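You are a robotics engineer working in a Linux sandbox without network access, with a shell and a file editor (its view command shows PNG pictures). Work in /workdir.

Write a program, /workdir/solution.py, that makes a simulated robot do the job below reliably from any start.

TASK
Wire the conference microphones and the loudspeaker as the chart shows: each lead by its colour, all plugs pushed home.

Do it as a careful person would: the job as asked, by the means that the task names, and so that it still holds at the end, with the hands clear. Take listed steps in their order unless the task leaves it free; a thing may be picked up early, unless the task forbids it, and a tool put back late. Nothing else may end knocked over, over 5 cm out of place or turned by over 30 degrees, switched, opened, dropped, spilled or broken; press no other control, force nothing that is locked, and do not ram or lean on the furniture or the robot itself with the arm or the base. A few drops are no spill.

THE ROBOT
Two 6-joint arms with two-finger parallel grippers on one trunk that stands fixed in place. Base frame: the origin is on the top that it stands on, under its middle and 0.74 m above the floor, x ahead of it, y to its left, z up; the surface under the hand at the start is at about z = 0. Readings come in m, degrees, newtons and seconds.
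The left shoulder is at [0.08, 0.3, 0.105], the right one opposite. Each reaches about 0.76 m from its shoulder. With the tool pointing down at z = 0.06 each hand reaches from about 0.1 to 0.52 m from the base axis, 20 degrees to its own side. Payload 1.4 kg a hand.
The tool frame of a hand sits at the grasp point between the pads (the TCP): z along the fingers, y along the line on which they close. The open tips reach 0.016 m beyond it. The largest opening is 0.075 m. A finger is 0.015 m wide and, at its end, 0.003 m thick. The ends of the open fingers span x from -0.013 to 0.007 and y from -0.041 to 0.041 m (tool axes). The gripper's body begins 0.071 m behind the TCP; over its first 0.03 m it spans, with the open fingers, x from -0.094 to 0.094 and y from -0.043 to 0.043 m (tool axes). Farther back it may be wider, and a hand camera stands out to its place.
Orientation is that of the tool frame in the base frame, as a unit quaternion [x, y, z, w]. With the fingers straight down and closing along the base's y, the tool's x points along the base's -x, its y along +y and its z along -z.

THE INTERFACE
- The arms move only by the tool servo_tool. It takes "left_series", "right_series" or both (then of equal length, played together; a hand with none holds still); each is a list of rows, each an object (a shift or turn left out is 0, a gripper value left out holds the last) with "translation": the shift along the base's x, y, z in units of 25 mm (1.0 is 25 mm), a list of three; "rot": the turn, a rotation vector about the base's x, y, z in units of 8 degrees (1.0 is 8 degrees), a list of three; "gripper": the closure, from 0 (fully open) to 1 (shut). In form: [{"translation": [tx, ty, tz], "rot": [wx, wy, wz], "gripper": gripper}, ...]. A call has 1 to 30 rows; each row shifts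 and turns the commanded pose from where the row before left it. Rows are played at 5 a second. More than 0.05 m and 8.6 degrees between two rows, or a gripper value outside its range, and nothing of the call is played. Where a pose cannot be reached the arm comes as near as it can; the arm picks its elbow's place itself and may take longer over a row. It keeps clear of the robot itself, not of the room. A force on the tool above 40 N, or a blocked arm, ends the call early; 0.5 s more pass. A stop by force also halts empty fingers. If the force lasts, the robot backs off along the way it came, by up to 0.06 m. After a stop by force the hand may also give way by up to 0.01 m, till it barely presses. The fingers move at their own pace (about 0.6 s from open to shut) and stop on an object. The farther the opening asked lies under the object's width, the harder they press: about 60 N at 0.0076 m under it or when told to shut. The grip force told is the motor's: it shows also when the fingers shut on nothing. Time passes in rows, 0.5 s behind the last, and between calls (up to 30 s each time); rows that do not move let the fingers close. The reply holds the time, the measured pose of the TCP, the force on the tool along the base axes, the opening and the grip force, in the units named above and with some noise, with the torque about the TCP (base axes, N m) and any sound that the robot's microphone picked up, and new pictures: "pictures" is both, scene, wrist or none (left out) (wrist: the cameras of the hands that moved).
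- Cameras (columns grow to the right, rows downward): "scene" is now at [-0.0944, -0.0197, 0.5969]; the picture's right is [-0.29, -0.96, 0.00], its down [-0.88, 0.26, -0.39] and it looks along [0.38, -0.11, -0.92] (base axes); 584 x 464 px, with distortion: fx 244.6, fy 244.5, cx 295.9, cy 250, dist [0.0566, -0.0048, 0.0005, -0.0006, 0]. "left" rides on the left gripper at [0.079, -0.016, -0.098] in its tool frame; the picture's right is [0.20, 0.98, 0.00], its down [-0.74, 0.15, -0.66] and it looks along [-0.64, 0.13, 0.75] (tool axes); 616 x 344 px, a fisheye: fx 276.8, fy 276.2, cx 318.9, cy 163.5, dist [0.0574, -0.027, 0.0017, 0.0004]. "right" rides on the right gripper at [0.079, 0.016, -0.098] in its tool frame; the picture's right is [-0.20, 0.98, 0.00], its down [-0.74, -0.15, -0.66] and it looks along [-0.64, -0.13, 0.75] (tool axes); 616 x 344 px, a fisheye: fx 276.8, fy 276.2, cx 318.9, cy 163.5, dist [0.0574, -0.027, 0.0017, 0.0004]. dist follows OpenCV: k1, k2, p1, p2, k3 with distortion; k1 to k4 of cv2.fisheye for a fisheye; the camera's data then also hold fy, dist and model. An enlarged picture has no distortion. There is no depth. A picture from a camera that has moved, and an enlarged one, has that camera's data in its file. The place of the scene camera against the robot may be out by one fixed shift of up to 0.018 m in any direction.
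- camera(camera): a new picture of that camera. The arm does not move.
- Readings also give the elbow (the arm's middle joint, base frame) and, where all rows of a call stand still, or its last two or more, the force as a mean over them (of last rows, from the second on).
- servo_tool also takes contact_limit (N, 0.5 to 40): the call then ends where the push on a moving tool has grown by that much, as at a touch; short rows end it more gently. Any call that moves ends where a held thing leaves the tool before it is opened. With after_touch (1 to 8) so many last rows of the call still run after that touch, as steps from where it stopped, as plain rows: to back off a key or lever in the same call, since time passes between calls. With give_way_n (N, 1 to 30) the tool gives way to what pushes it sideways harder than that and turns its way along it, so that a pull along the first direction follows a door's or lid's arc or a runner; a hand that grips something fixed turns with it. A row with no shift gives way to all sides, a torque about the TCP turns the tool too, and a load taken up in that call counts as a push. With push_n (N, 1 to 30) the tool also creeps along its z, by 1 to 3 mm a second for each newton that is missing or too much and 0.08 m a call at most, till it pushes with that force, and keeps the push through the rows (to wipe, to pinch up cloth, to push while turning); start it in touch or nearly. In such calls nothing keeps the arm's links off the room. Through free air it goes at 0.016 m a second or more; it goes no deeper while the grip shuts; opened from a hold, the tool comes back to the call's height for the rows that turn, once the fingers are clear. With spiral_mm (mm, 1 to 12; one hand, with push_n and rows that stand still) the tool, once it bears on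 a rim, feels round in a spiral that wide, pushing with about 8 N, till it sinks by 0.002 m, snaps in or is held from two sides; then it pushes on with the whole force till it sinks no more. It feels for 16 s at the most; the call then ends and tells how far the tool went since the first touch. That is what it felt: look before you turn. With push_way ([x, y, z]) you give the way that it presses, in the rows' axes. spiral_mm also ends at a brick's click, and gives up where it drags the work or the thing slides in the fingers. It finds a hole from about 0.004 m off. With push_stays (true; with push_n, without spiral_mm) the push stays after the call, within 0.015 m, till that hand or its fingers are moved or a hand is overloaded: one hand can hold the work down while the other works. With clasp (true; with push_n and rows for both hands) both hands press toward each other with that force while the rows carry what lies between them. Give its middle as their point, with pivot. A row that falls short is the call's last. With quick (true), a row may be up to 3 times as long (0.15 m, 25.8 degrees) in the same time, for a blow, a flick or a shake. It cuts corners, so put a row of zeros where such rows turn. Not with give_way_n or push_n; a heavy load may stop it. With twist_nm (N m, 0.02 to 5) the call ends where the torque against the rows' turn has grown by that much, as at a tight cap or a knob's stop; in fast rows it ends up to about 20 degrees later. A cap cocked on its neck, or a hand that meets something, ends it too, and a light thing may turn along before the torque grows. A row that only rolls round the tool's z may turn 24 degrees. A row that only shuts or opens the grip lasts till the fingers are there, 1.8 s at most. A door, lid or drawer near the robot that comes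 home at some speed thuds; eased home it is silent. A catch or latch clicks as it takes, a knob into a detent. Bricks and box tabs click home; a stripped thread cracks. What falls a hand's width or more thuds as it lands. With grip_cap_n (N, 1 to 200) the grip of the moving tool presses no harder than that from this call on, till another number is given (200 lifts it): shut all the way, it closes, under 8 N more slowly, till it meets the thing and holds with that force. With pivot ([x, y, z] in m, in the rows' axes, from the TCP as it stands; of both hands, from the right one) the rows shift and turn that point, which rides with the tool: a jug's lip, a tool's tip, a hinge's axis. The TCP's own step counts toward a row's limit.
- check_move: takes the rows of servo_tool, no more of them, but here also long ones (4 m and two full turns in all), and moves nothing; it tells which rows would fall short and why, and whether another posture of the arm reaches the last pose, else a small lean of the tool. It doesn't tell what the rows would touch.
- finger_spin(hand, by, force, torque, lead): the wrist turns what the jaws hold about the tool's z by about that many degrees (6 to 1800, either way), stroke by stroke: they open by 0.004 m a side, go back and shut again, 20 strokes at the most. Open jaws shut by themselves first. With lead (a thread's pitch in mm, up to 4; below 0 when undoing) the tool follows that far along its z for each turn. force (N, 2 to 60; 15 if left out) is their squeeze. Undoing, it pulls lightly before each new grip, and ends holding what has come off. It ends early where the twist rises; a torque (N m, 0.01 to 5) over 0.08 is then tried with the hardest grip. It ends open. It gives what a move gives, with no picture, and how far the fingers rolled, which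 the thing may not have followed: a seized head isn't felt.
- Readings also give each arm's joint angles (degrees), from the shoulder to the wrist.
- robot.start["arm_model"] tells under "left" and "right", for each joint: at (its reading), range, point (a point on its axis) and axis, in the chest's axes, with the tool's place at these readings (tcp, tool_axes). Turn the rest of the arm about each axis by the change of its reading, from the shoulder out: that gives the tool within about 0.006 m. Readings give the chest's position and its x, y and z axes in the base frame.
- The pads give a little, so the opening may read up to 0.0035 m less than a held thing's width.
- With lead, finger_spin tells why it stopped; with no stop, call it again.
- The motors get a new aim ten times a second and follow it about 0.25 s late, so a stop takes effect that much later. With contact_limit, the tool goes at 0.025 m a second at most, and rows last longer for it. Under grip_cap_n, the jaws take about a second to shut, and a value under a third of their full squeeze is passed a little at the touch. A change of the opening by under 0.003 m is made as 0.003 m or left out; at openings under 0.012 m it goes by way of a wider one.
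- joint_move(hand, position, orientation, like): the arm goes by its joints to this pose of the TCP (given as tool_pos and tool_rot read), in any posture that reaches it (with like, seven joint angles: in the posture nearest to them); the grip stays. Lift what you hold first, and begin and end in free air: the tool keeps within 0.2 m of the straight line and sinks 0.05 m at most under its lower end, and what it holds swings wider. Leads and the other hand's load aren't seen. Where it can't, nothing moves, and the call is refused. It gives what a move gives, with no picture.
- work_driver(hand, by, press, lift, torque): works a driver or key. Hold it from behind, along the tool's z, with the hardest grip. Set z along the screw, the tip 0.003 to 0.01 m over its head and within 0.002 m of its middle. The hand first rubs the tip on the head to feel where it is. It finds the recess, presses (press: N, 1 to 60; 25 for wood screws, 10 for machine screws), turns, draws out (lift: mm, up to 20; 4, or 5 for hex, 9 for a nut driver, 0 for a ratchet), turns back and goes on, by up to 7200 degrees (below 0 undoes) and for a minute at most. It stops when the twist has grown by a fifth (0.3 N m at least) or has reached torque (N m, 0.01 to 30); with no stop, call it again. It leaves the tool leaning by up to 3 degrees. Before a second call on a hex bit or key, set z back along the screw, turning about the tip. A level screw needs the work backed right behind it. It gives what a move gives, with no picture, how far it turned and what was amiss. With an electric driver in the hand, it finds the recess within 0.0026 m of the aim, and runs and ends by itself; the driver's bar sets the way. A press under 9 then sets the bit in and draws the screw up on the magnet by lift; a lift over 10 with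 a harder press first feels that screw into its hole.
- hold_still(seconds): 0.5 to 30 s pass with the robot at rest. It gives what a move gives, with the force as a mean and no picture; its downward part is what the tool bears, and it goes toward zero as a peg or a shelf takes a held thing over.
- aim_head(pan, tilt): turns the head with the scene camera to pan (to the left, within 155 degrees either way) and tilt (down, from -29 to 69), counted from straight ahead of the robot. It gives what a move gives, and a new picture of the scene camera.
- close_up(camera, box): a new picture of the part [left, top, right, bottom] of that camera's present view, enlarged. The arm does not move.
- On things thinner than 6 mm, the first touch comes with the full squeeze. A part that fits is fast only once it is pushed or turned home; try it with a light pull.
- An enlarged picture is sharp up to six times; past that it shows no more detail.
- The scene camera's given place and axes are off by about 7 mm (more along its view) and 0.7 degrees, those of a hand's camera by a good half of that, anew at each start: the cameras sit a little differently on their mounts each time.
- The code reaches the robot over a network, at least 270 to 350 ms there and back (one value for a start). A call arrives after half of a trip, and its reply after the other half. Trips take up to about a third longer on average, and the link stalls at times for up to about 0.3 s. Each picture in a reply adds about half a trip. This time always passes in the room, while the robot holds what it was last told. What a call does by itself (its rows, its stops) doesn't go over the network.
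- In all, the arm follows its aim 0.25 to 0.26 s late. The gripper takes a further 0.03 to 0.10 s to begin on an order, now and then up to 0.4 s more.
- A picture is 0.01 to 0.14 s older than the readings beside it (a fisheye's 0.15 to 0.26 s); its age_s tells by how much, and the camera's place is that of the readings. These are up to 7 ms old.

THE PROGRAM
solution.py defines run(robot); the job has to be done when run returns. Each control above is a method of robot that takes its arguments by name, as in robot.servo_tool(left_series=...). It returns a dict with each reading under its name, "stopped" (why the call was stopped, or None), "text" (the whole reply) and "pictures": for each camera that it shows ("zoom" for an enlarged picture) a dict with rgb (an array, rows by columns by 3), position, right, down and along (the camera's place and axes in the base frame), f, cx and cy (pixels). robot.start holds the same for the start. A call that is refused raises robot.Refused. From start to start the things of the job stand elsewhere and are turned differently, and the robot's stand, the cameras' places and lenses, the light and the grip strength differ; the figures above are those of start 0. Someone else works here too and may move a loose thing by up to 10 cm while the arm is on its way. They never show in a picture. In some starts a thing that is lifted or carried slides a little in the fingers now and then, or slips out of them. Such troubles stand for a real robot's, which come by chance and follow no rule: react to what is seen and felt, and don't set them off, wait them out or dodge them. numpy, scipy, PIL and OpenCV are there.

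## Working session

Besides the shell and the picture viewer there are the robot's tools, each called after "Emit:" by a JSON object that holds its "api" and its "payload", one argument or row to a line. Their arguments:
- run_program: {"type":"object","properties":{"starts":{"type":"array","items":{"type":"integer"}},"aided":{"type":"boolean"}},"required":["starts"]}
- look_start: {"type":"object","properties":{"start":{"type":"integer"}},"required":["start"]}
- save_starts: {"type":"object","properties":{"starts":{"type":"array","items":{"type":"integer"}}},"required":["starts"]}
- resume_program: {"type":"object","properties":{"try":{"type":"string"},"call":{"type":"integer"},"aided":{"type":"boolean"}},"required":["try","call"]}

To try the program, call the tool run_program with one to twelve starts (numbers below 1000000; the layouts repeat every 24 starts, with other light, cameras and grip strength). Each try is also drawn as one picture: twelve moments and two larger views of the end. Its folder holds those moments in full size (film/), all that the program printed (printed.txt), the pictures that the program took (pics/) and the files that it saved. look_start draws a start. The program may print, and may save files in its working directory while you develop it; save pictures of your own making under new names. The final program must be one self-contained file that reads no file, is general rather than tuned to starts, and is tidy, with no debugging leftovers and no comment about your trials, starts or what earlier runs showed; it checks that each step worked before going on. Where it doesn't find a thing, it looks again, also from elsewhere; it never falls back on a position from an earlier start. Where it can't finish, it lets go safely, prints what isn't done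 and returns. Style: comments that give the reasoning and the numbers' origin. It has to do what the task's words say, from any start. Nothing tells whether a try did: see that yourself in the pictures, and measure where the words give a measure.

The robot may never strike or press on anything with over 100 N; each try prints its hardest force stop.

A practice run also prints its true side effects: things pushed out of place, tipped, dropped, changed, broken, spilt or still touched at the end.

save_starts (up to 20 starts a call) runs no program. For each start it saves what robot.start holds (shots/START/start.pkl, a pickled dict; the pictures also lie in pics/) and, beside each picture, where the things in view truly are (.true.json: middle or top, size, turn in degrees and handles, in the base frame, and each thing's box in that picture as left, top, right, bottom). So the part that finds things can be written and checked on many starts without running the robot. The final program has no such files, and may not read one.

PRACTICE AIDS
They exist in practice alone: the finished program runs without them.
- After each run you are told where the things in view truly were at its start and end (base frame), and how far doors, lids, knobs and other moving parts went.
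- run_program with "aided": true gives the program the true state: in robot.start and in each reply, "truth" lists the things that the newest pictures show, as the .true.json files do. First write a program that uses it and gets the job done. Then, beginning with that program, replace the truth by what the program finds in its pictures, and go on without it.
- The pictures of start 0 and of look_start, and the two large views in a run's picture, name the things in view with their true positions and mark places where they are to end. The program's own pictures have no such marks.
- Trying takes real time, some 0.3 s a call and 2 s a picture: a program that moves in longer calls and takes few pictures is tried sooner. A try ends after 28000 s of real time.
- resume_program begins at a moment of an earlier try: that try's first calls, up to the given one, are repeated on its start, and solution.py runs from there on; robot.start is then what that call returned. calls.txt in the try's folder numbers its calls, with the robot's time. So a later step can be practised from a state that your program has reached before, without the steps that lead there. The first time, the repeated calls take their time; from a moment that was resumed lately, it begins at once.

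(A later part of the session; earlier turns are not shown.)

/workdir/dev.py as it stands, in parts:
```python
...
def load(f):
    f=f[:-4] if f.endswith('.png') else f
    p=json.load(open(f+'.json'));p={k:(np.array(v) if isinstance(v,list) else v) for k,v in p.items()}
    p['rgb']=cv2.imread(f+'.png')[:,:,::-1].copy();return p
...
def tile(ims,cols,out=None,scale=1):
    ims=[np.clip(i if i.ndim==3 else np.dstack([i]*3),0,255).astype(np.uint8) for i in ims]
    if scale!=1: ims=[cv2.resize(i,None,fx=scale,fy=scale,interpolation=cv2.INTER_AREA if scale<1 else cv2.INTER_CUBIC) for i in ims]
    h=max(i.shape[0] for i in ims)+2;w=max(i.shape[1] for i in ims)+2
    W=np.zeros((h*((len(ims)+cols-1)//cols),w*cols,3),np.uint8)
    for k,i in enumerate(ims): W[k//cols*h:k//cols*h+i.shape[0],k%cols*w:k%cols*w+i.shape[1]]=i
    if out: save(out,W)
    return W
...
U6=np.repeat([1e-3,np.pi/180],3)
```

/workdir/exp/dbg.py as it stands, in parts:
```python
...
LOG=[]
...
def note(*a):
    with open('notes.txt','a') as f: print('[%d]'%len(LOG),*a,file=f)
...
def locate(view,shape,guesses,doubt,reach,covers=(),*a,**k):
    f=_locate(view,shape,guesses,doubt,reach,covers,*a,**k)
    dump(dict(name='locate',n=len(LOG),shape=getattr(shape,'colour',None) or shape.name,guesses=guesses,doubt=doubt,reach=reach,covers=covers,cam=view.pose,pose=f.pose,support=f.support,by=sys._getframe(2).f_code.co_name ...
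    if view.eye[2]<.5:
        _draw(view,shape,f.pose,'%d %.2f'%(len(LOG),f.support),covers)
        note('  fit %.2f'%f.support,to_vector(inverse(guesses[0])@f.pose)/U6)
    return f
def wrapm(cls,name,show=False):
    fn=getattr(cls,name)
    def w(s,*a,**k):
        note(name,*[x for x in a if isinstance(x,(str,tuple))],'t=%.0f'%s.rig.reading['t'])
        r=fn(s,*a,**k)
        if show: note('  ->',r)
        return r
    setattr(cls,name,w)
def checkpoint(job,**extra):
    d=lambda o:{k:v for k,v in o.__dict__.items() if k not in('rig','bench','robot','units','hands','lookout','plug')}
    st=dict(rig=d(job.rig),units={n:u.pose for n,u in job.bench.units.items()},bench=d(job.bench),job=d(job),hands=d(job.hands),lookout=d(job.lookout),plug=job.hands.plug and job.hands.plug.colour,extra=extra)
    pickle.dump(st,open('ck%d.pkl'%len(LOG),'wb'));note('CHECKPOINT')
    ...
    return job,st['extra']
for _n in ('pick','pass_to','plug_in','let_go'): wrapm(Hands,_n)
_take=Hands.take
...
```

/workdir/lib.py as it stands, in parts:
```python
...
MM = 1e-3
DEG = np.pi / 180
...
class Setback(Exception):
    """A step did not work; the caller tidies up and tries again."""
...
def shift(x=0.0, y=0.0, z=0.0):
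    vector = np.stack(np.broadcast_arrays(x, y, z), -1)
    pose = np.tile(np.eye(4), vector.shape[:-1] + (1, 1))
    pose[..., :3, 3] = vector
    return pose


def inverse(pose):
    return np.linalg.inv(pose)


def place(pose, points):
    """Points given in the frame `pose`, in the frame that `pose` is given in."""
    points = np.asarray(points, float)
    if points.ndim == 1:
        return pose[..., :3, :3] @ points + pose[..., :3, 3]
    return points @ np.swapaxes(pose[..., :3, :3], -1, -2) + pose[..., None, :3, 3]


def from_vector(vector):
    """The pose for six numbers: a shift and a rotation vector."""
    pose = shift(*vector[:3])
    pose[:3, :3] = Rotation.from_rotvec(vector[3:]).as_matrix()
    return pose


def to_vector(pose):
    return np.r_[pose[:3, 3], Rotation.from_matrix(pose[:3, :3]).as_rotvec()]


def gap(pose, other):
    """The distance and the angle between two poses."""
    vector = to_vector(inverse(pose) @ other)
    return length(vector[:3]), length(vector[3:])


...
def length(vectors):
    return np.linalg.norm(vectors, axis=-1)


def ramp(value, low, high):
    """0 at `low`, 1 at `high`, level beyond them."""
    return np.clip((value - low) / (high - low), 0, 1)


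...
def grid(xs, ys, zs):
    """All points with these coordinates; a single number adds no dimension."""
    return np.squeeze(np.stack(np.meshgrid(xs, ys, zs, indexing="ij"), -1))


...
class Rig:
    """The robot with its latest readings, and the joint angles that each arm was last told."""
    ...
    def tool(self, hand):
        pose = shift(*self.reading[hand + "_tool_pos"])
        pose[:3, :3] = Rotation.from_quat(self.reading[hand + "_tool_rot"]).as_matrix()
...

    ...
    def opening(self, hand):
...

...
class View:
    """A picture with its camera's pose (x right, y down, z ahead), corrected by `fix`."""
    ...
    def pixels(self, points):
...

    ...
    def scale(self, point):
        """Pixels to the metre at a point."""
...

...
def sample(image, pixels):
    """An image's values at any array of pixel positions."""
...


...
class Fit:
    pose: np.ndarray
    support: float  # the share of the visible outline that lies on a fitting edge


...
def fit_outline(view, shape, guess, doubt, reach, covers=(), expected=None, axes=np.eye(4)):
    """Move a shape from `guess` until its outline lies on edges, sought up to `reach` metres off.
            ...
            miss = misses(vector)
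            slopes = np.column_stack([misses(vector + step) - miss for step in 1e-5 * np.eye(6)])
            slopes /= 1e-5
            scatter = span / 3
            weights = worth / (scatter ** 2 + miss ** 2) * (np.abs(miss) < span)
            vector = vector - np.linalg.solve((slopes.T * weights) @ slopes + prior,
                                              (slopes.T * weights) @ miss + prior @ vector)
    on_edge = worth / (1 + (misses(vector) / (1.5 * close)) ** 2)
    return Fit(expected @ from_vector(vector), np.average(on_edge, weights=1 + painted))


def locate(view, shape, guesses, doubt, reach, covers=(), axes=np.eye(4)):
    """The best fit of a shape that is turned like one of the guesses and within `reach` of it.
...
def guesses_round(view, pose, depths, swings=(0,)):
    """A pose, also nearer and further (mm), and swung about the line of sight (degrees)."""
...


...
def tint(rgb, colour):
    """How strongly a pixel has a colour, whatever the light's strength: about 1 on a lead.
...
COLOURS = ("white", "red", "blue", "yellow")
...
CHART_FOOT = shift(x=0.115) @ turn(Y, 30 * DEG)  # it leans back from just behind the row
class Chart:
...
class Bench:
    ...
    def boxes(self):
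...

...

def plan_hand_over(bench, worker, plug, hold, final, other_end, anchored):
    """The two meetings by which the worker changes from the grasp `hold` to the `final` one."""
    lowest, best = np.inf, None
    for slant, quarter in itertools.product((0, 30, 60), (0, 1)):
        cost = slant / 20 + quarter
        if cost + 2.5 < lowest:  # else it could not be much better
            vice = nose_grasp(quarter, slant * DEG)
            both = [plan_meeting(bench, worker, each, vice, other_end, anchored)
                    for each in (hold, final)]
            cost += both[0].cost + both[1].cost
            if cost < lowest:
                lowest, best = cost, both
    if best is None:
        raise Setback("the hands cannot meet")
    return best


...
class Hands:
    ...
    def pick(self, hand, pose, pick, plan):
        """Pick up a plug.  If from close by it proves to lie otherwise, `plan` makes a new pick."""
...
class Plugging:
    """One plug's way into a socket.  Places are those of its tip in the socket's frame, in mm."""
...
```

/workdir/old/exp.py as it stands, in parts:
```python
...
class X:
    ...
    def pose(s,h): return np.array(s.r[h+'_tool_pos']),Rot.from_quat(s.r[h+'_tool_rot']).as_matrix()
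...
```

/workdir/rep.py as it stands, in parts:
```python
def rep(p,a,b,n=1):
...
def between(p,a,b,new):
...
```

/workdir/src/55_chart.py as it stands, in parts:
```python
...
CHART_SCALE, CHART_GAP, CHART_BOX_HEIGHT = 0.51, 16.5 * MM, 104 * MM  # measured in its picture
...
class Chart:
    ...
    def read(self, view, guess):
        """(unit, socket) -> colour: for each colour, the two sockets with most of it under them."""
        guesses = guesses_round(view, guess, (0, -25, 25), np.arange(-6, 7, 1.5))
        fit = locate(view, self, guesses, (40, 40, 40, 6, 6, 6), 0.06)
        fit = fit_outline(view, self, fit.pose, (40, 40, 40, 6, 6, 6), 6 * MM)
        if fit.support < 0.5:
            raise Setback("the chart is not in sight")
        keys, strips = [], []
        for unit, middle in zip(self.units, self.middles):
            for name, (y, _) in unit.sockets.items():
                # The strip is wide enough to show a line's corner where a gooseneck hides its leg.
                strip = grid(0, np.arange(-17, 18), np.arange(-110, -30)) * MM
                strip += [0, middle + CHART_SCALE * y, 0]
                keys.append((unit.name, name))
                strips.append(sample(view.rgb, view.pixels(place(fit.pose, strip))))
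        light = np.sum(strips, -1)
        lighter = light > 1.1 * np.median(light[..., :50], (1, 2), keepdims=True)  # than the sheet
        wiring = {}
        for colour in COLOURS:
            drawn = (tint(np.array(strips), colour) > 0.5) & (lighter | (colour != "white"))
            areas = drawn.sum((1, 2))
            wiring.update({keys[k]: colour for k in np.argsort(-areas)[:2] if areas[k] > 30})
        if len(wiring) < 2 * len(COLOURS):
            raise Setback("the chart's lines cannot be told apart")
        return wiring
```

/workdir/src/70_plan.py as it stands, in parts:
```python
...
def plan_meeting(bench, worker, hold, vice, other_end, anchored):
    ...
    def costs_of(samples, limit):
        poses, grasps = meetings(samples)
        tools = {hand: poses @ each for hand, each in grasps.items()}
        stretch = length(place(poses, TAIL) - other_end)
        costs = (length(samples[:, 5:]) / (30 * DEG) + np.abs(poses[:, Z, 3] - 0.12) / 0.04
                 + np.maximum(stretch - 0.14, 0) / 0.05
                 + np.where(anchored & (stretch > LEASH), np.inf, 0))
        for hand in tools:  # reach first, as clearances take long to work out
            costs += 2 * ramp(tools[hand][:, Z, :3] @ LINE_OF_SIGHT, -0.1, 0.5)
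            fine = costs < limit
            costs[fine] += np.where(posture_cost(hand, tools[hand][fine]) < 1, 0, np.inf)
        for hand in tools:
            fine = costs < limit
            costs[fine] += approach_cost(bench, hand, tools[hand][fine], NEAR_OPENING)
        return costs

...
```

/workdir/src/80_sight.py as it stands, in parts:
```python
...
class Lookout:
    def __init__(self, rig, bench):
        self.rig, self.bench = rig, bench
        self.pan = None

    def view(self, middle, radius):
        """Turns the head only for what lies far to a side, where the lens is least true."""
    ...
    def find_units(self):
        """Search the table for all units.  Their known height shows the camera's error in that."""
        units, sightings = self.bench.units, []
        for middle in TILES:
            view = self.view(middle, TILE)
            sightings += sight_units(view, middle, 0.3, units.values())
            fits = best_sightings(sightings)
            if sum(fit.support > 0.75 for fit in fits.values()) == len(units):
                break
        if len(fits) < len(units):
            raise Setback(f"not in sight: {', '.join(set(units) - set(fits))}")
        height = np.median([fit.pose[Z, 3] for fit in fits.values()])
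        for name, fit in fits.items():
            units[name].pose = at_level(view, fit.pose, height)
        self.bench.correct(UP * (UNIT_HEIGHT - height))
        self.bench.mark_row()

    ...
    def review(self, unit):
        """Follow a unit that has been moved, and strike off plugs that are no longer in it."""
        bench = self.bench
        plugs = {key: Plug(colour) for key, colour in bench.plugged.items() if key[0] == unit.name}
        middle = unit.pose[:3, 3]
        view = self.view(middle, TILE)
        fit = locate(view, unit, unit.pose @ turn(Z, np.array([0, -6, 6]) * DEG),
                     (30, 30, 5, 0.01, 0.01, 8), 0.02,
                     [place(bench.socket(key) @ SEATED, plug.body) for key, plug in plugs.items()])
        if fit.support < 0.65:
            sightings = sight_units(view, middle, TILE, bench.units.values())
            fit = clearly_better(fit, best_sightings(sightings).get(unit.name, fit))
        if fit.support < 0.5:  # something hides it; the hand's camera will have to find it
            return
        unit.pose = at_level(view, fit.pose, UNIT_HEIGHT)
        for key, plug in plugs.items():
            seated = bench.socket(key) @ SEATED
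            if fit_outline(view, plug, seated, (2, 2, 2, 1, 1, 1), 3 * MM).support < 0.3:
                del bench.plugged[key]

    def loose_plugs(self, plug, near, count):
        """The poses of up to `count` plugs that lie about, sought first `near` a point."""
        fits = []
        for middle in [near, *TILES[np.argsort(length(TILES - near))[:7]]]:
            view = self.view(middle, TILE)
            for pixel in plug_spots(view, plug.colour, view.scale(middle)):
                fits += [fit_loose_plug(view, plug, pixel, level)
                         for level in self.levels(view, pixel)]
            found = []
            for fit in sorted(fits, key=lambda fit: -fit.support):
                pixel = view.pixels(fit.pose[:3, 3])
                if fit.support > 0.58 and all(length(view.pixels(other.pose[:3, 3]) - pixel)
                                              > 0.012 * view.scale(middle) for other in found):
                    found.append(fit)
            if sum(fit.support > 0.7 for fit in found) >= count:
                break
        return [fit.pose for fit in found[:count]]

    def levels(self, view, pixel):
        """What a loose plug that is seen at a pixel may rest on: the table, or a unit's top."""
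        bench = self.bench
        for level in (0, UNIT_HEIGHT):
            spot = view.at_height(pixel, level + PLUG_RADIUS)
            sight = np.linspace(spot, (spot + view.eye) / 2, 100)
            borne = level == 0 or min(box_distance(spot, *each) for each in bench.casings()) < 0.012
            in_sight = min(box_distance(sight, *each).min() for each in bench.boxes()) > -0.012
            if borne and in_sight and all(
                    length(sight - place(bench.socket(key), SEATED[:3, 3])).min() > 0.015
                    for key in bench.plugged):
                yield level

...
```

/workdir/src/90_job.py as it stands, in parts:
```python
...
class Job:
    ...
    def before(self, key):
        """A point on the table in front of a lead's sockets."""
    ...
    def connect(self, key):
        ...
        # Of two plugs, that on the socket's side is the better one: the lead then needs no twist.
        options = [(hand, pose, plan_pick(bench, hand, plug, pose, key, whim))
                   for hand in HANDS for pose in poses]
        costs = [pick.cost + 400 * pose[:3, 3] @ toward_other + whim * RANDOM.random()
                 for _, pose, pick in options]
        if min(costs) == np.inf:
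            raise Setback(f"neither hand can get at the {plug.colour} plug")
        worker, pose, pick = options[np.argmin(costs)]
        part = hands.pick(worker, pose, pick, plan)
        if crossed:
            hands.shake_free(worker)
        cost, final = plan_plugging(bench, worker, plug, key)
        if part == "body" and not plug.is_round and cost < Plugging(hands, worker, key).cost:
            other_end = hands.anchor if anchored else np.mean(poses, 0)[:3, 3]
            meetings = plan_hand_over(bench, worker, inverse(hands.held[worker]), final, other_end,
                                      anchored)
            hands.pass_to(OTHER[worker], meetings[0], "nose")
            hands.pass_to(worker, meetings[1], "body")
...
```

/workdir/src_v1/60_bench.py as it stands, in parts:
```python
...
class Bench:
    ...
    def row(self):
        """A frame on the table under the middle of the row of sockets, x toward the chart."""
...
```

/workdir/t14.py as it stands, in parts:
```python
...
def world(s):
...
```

View /workdir/v/a.png

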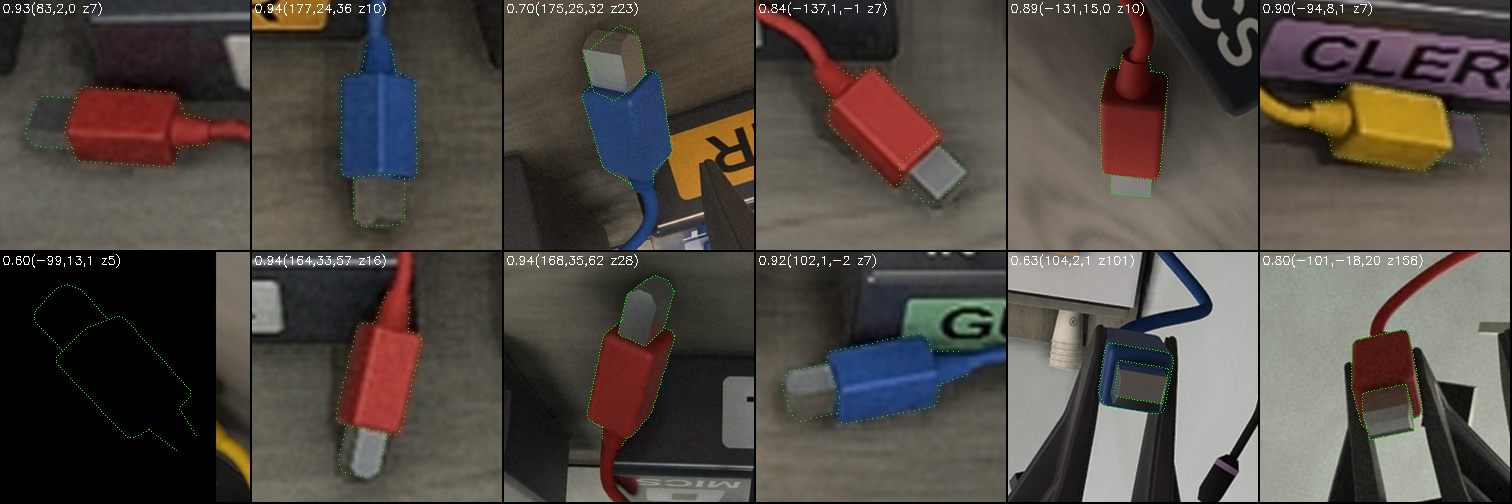

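```bash
cd /workdir && python3 - <<'E'
from rep import *
rep('src/70_plan.py',"def plan_hand_over(bench, worker, plug, hold,","def plan_hand_over(bench, worker, hold,")
p='src/40_fit.py'
rep(p,'''    return Fit(expected @ from_vector(vector), np.average(on_edge, weights=1 + painted))
''','''    support = np.average(on_edge, weights=1 + painted) * ramp(seen.mean(), 0, 0.5)
    return Fit(expected @ from_vector(vector), support)
''')
rep(p,"that lies on a fitting edge","that lies on a fitting edge; less if little shows")
E
./build.sh; cat > t25.py <<'E'
from t14 import *
import lib
b,PL=world(1);v=View(load('runs/005_start1/pics/002_zoom.png'));C=Chart(list(b.units.values()));g=b.row@CHART_FOOT@shift(z=.2)
f=locate(v,C,guesses_round(v,g,(0,-25,25),np.arange(-6,7,1.5)),(40,40,40,6,6,6),.06);print(f.support,to_vector(inverse(g)@f.pose)/U6)
f=fit_outline(v,C,f.pose,(40,40,40,6,6,6),6*MM);print(f.support,to_vector(inverse(g)@f.pose)/U6)
im=sample(v.rgb,v.pixels(place(f.pose,grid(0,np.arange(220,-220,-1)*MM,np.arange(60,-130,-1)*MM)))).transpose(1,0,2)
print(im[140,40:62].sum(1),np.median(im[120:170,33:68].sum(-1)))
tile([im]+[255*(tint(im,c)>.5) for c in COLOURS],2,'v/a.png')
E
python3 t25.py; python3 t14.py 0 7 20 23
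```

```text
0.8592214495086166 [ 2.2 22.7  5.3 -1.8  0.6  2.7]
0.85913570093152 [ 2.2 22.7  5.3 -1.8  0.6  2.7]
[424.7 434.  435.3 426.4 422.6 426.3 433.8 482.8 305.7 272.9 475.5 533.1 518.2 524.  537.9 449.5 280.6 420.  450.3 444.2 445.2 448.8] 432.74414
0 w 0 l 14.5 lean 0 body | [32.7 15.8] h-12 lay [31.5 18.9] h49 -> 0.3 lean 138 1.0s
0 w 1 l 14.0 lean 0 body 0.1s
0 r 0 l 4.2 lean 20 body | 4.2 lean 129 1.1 0.3 q0 s0 [30 -4 12] y-81 d-28 [35  4 12] y-103 d-9 sight [-0.9 -0.9] 0.4s
0 r 1 l 3.3 lean 20 body | 3.3 lean 123 1.0 1.0 q0 s0 [33 -9 12] y-92 d-28 [34  1 14] y-106 d-4 sight [-0.9 -0.9] 0.4s
0 b 0 r 4.2 lean 20 body | 4.2 lean 129 1.1 0.4 q0 s0 [ 30 -10  12] y64 d-28 [ 33 -11  12] y90 d-8 sight [-0.9 -0.9] 0.4s
0 b 1 r 4.2 lean 20 body | 4.2 lean 129 1.6 0.4 q0 s0 [31 -2 12] y102 d-29 [ 31 -10  12] y94 d-6 sight [ 0.1 -0.9] 0.4s
0 y 0 r 4.2 lean 20 body | 4.2 lean 129 1.7 1.4 q0 s0 [ 35 -21  12] y77 d-28 [ 35 -19  10] y81 d-12 sight [ 0.1 -0.9] 0.5s
0 y 1 r 4.2 lean 20 body | 4.2 lean 129 1.7 0.4 q0 s0 [ 36 -16  12] y83 d-29 [ 34 -12  12] y91 d-4 sight [ 0.1 -0.9] 0.4s
7 w 0 l 0.7 lean 138 body 0.1s
7 w 1 l 1.4 lean 143 body 0.1s
7 r 0 l 4.2 lean 20 body | 4.2 lean 129 1.6 0.3 q0 s0 [22  8 12] y-84 d-29 [33  9 12] y-93 d-9 sight [ 0.1 -0.9] 0.5s
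7 r 1 l 3.3 lean 20 body | 3.3 lean 123 1.0 0.8 q0 s0 [ 36 -16  12] y-107 d-28 [32  3 13] y-102 d-5 sight [-0.9 -0.9] 0.4s
7 b 0 l 4.2 lean 20 body | 4.2 lean 129 1.0 1.4 q0 s0 [27 -7 12] y-89 d-27 [35 -4 12] y-114 d-11 sight [-0.9 -0.9] 0.4s
7 b 1 r 4.2 lean 20 body | 4.2 lean 129 1.1 0.3 q0 s0 [34  2 12] y80 d-30 [ 32 -10  12] y94 d-4 sight [-0.9 -0.9] 0.4s
7 y 0 r 4.4 lean 20 body | 4.2 lean 129 1.6 0.5 q0 s0 [ 33 -15  12] y73 d-30 [ 30 -14  12] y85 d-7 sight [ 0.1 -0.9] 0.4s
7 y 1 r 4.2 lean 20 body | 4.2 lean 129 1.2 0.3 q0 s0 [34 -9 13] y70 d-27 [34 -7 12] y97 d-7 sight [-0.9 -0.9] 0.4s
20 w 0 l 0.4 lean 138 body 0.1s
20 w 1 l 1.6 lean 143 body 0.0s
20 r 0 l 4.2 lean 20 body | 4.2 lean 129 3.5 4.7 q0 s0 [30 13 12] y-108 d-27 [23 10 12] y-99 d-13 sight [ 0.1 -0.9] 1.7s
20 r 1 l 3.3 lean 20 body | 3.3 lean 123 1.7 3.4 q0 s0 [29  3 12] y-118 d-29 [27 12 12] y-102 d-3 sight [ 0.1 -0.8] 1.1s
20 b 0 l 4.2 lean 20 body | 4.2 lean 129 1.6 1.3 q0 s0 [23  4 12] y-105 d-29 [22 10 12] y-98 d-14 sight [ 0.1 -0.8] 0.4s
20 b 1 l 4.2 lean 20 body | 4.2 lean 129 1.6 2.3 q0 s0 [25 -2 12] y-116 d-29 [25  9 13] y-106 d-9 sight [ 0.1 -0.8] 0.7s
20 y 0 l 4.5 lean 20 body | 4.2 lean 129 1.6 2.7 q0 s0 [15  0 12] y-101 d-29 [23  3 16] y-113 d-15 sight [ 0.1 -0.8] 1.0s
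20 y 1 l 4.2 lean 20 body | 4.2 lean 129 1.6 2.1 q0 s0 [17 -6 12] y-103 d-29 [24  5 14] y-110 d-14 sight [ 0.1 -0.9] 0.6s
23 w 0 l 1.0 lean 138 body 0.1s
23 w 1 l 16.7 lean 0 body | [53.7 36.6] h-75 lay [45.5 34.7] h-79 -> 2.0 lean 150 0.6s
23 r 0 l 4.2 lean 20 body | 4.2 lean 129 2.5 6.7 q0 s0 [31 14 12] y-109 d-25 [20  2 13] y-126 d-16 sight [ 0.1 -0.8] 1.8s
23 r 1 l 3.3 lean 20 body | 3.3 lean 123 1.7 5.5 q1 s0 [27  8 12] y-124 d-24 [24  4 16] y-115 d-13 sight [-0.1 -0.8] 1.1s
23 b 0 l 4.2 lean 20 body | 4.2 lean 129 1.6 2.6 q0 s0 [14  1 12] y-94 d-29 [20  7 12] y-105 d-15 sight [ 0.1 -0.8] 1.0s
23 b 1 l 4.2 lean 20 body | 4.2 lean 129 1.7 3.5 q0 s0 [24  2 12] y-115 d-27 [24  8 12] y-113 d-14 sight [ 0.1 -0.8] 1.2s
23 y 0 l 5.2 lean 0 body | the hands cannot meet 0.7s
23 y 1 l 8.6 lean 0 body | 4.2 lean 129 2.7 2.7 q0 s30 [21  2 12] y-147 d-41 [28  8 11] y-100 d-15 sight [ 0.1 -0.9] 0.8s
```

View /workdir/v/a.png

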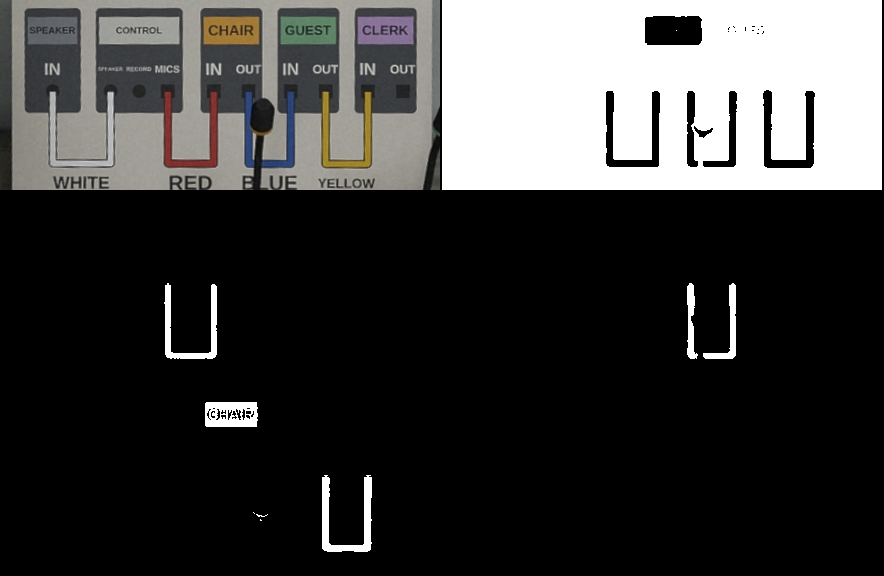

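```bash
cd /workdir && python3 - <<'E'
from rep import *
p='src/55_chart.py'
between(p,'        fit = fit_outline(view, self, fit.pose','        if fit.support <','')
between(p,'        keys, strips = [], []',None,'''        keys = [(unit.name, name) for unit in self.units for name in unit.sockets]
        sockets = [middle + CHART_SCALE * y for unit, middle in zip(self.units, self.middles)
                   for y, _ in unit.sockets.values()]

        def under_sockets(ys, zs):
            strip = grid(0, ys, zs).reshape(-1, 3) * MM
            return sample(view.rgb, view.pixels(place(fit.pose @ shift(y=np.array(sockets)), strip)))

        wiring = {}
        for colour in COLOURS:
            if colour == "white":  # it shows best on its short way across the dark box
                strips = under_sockets(range(-5, 6), range(-49, -33))
                marked = strips.sum(-1) > 1.8 * np.percentile(strips.sum(-1), 30)
            else:  # wide enough to show a line's corner where a gooseneck hides its leg
                strips, marked = under_sockets(range(-17, 18), range(-110, -30)), True
            areas = np.sum(marked & (tint(strips, colour) > 0.5), 1)
            wiring.update({keys[k]: colour for k in np.argsort(-areas)[:2] if areas[k] > 25})
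        if len(wiring) < 2 * len(COLOURS):
            raise Setback("the chart's lines cannot be told apart")
        return wiring
''')
rep('src/70_plan.py',"costs += 2 * ramp(tools[hand][:, Z, :3]","costs += ramp(tools[hand][:, Z, :3]")
p='src/80_sight.py'
rep(p,"for each in bench.boxes()) > -0.012","for each in bench.boxes()) > -7 * MM")
rep(p,"        self.pan = None\n","        self.pan = None\n        self.duds = []  # the places where a hand has gone for a plug in vain\n")
between(p,'''            found = []
''','''            if sum(fit.support > 0.7''','''            found = []
            for fit in sorted(fits, key=lambda fit: -self.trust(fit)):
                pixel = view.pixels(fit.pose[:3, 3])
                if fit.support > 0.58 and all(length(view.pixels(other.pose[:3, 3]) - pixel)
                                              > 0.012 * view.scale(middle) for other in found):
                    found.append(fit)
''')
between(p,'''            if sum(fit.support > 0.7 for fit in found''','''    def levels''','''            if sum(self.trust(fit) > 0.72 for fit in found) >= count:
                break
        return [fit.pose for fit in found[:count] if self.trust(fit) > self.trust(found[0]) - 0.2]

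    def trust(self, fit):
        return fit.support - 0.06 * sum(length(fit.pose[:3, 3] - dud) < 0.015 for dud in self.duds)

''')
rep('src/90_job.py','''        part = hands.pick(worker, pose, pick, plan)
''','''        self.lookout.duds.append(pose[:3, 3])
        part = hands.pick(worker, pose, pick, plan)
        self.lookout.duds.pop()
''')
p='exp/dbg.py'
between(p,"for _n in ('pick'",None,'''for _n in ('pick','pass_to','let_go','lay_down','shake_free'): wrapm(Hands,_n)
def eul(p): return '%s(%d,%d,%d)'%(np.round(p[:3,3]*1e3).astype(int),*Rotation.from_matrix(p[:3,:3]).as_euler('ZYX',degrees=True))
_take=Hands.take
def _t(s,hand,pose,part):
    h0=inverse(s.rig.tool(hand))@pose
    try: _take(s,hand,pose,part)
    finally: note('take',hand,part,'%.1f'%(s.rig.opening(hand)*1e3),h0[:3,3]*1e3,'lean %.0f'%(np.arctan2(h0[2,0],-h0[0,0])/DEG))
Hands.take=_t
_las=Plugging.look
def _l(s,*a,**k):
    r=_las(s,*a,**k)
    P=inverse(s.unit.pose)@s.rig.tool(s.hand)@s.hands.held[s.hand]
    note('   tip',r,'axis',P[:2,0]/DEG,'yaw %.1f'%(np.arctan2(P[1,1],P[0,1])/DEG));return r
Plugging.look=_l
_ih=Plugging.is_home
def _ihh(s):
    r=_ih(s);note('HOME' if r else 'NOT HOME',s.key,'t=%.0f'%s.rig.reading['t']);return r
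Plugging.is_home=_ihh
wrapm(Plugging,'run')
_press=Rig.press
def _p(s,hand,point,force):
    _press(s,hand,point,force);note('   press %.0f'%length(force),s.reading.get(hand+'_force'),'z %.1f'%(s.tool(hand)[2,3]*1e3))
Rig.press=_p
_connect=Job.connect
LIMIT=[1e9]
class Enough(Exception): pass
def _cn(s,key):
    checkpoint(s);note('CONNECT',key,'t=%.0f'%s.rig.reading['t'])
    if s.rig.reading['t']>LIMIT[0]: raise Enough()
    try: _connect(s,key)
    except Setback as e:
        note('SETBACK',str(e)[:110]);shot(s,s.before(key),'setback');raise
Job.connect=_cn
def shot(job,p,name,r=.3):
    v=job.lookout.view(p+[0,0,.05],r);cv2.imwrite('%s_%03d.jpg'%(name,len(LOG)),v.rgb[:,:,::-1].astype(np.uint8))
_lp=Lookout.loose_plugs
def _lpp(s,*a,**k):
    r=_lp(s,*a,**k);note('loose',*[eul(p) for p in r]);return r
Lookout.loose_plugs=_lpp
_rv=Lookout.review
def _rvv(s,unit):
    P=unit.pose.copy();n=set(s.bench.plugged);_rv(s,unit);d,a=gap(P,unit.pose)
    if d==0 or d>.006 or a>3*DEG or n!=set(s.bench.plugged): note('REVIEW',unit.name,'%.0f mm %.0f deg'%(d*1e3,a/DEG),n-set(s.bench.plugged))
Lookout.review=_rvv
_work=Job.work
def _wk(s):
    try: _work(s)
    except Enough: pass
    finally:
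        note('END',len(s.bench.plugged),'t=%.0f'%s.rig.reading['t']);shot(s,s.bench.row[:3,3],'end',.36)
Job.work=_wk
''')
rep(p,"if view.eye[2]<.5:","if view.eye[0]>0:")
rep(p,"by=sys._getframe(2).f_code.co_name","by=sys._getframe(1).f_code.co_name")
E
cat > exp/e17.py <<'E'
LIMIT[0]=330
_missing=Job.missing
def _ms(s):
    m=_missing(s);P=s.rig.robot.start['pictures']['scene']['position']
    n=min(range(24),key=lambda k:length(np.array(pickle.load(open(f'/workdir/shots/{k}/start.pkl','rb'))['pictures']['scene']['position'])-P))
    return sorted(m,key=lambda k:s.wiring[k]!='white') if n%4==0 else m
Job.missing=_ms
E
./build.sh exp/dbg.py exp/e17.py; python3 t24.py | tail -1
```

```text
{('CONTROL', 'SPEAKER'): 'white', ('SPEAKER', 'IN'): 'white', ('CHAIR', 'IN'): 'red', ('CONTROL', 'MICS'): 'red', ('GUEST', 'IN'): 'blue', ('CHAIR', 'OUT'): 'blue', ('CLERK', 'IN'): 'yellow', ('GUEST', 'OUT'): 'yellow'} 2.345524787902832
```

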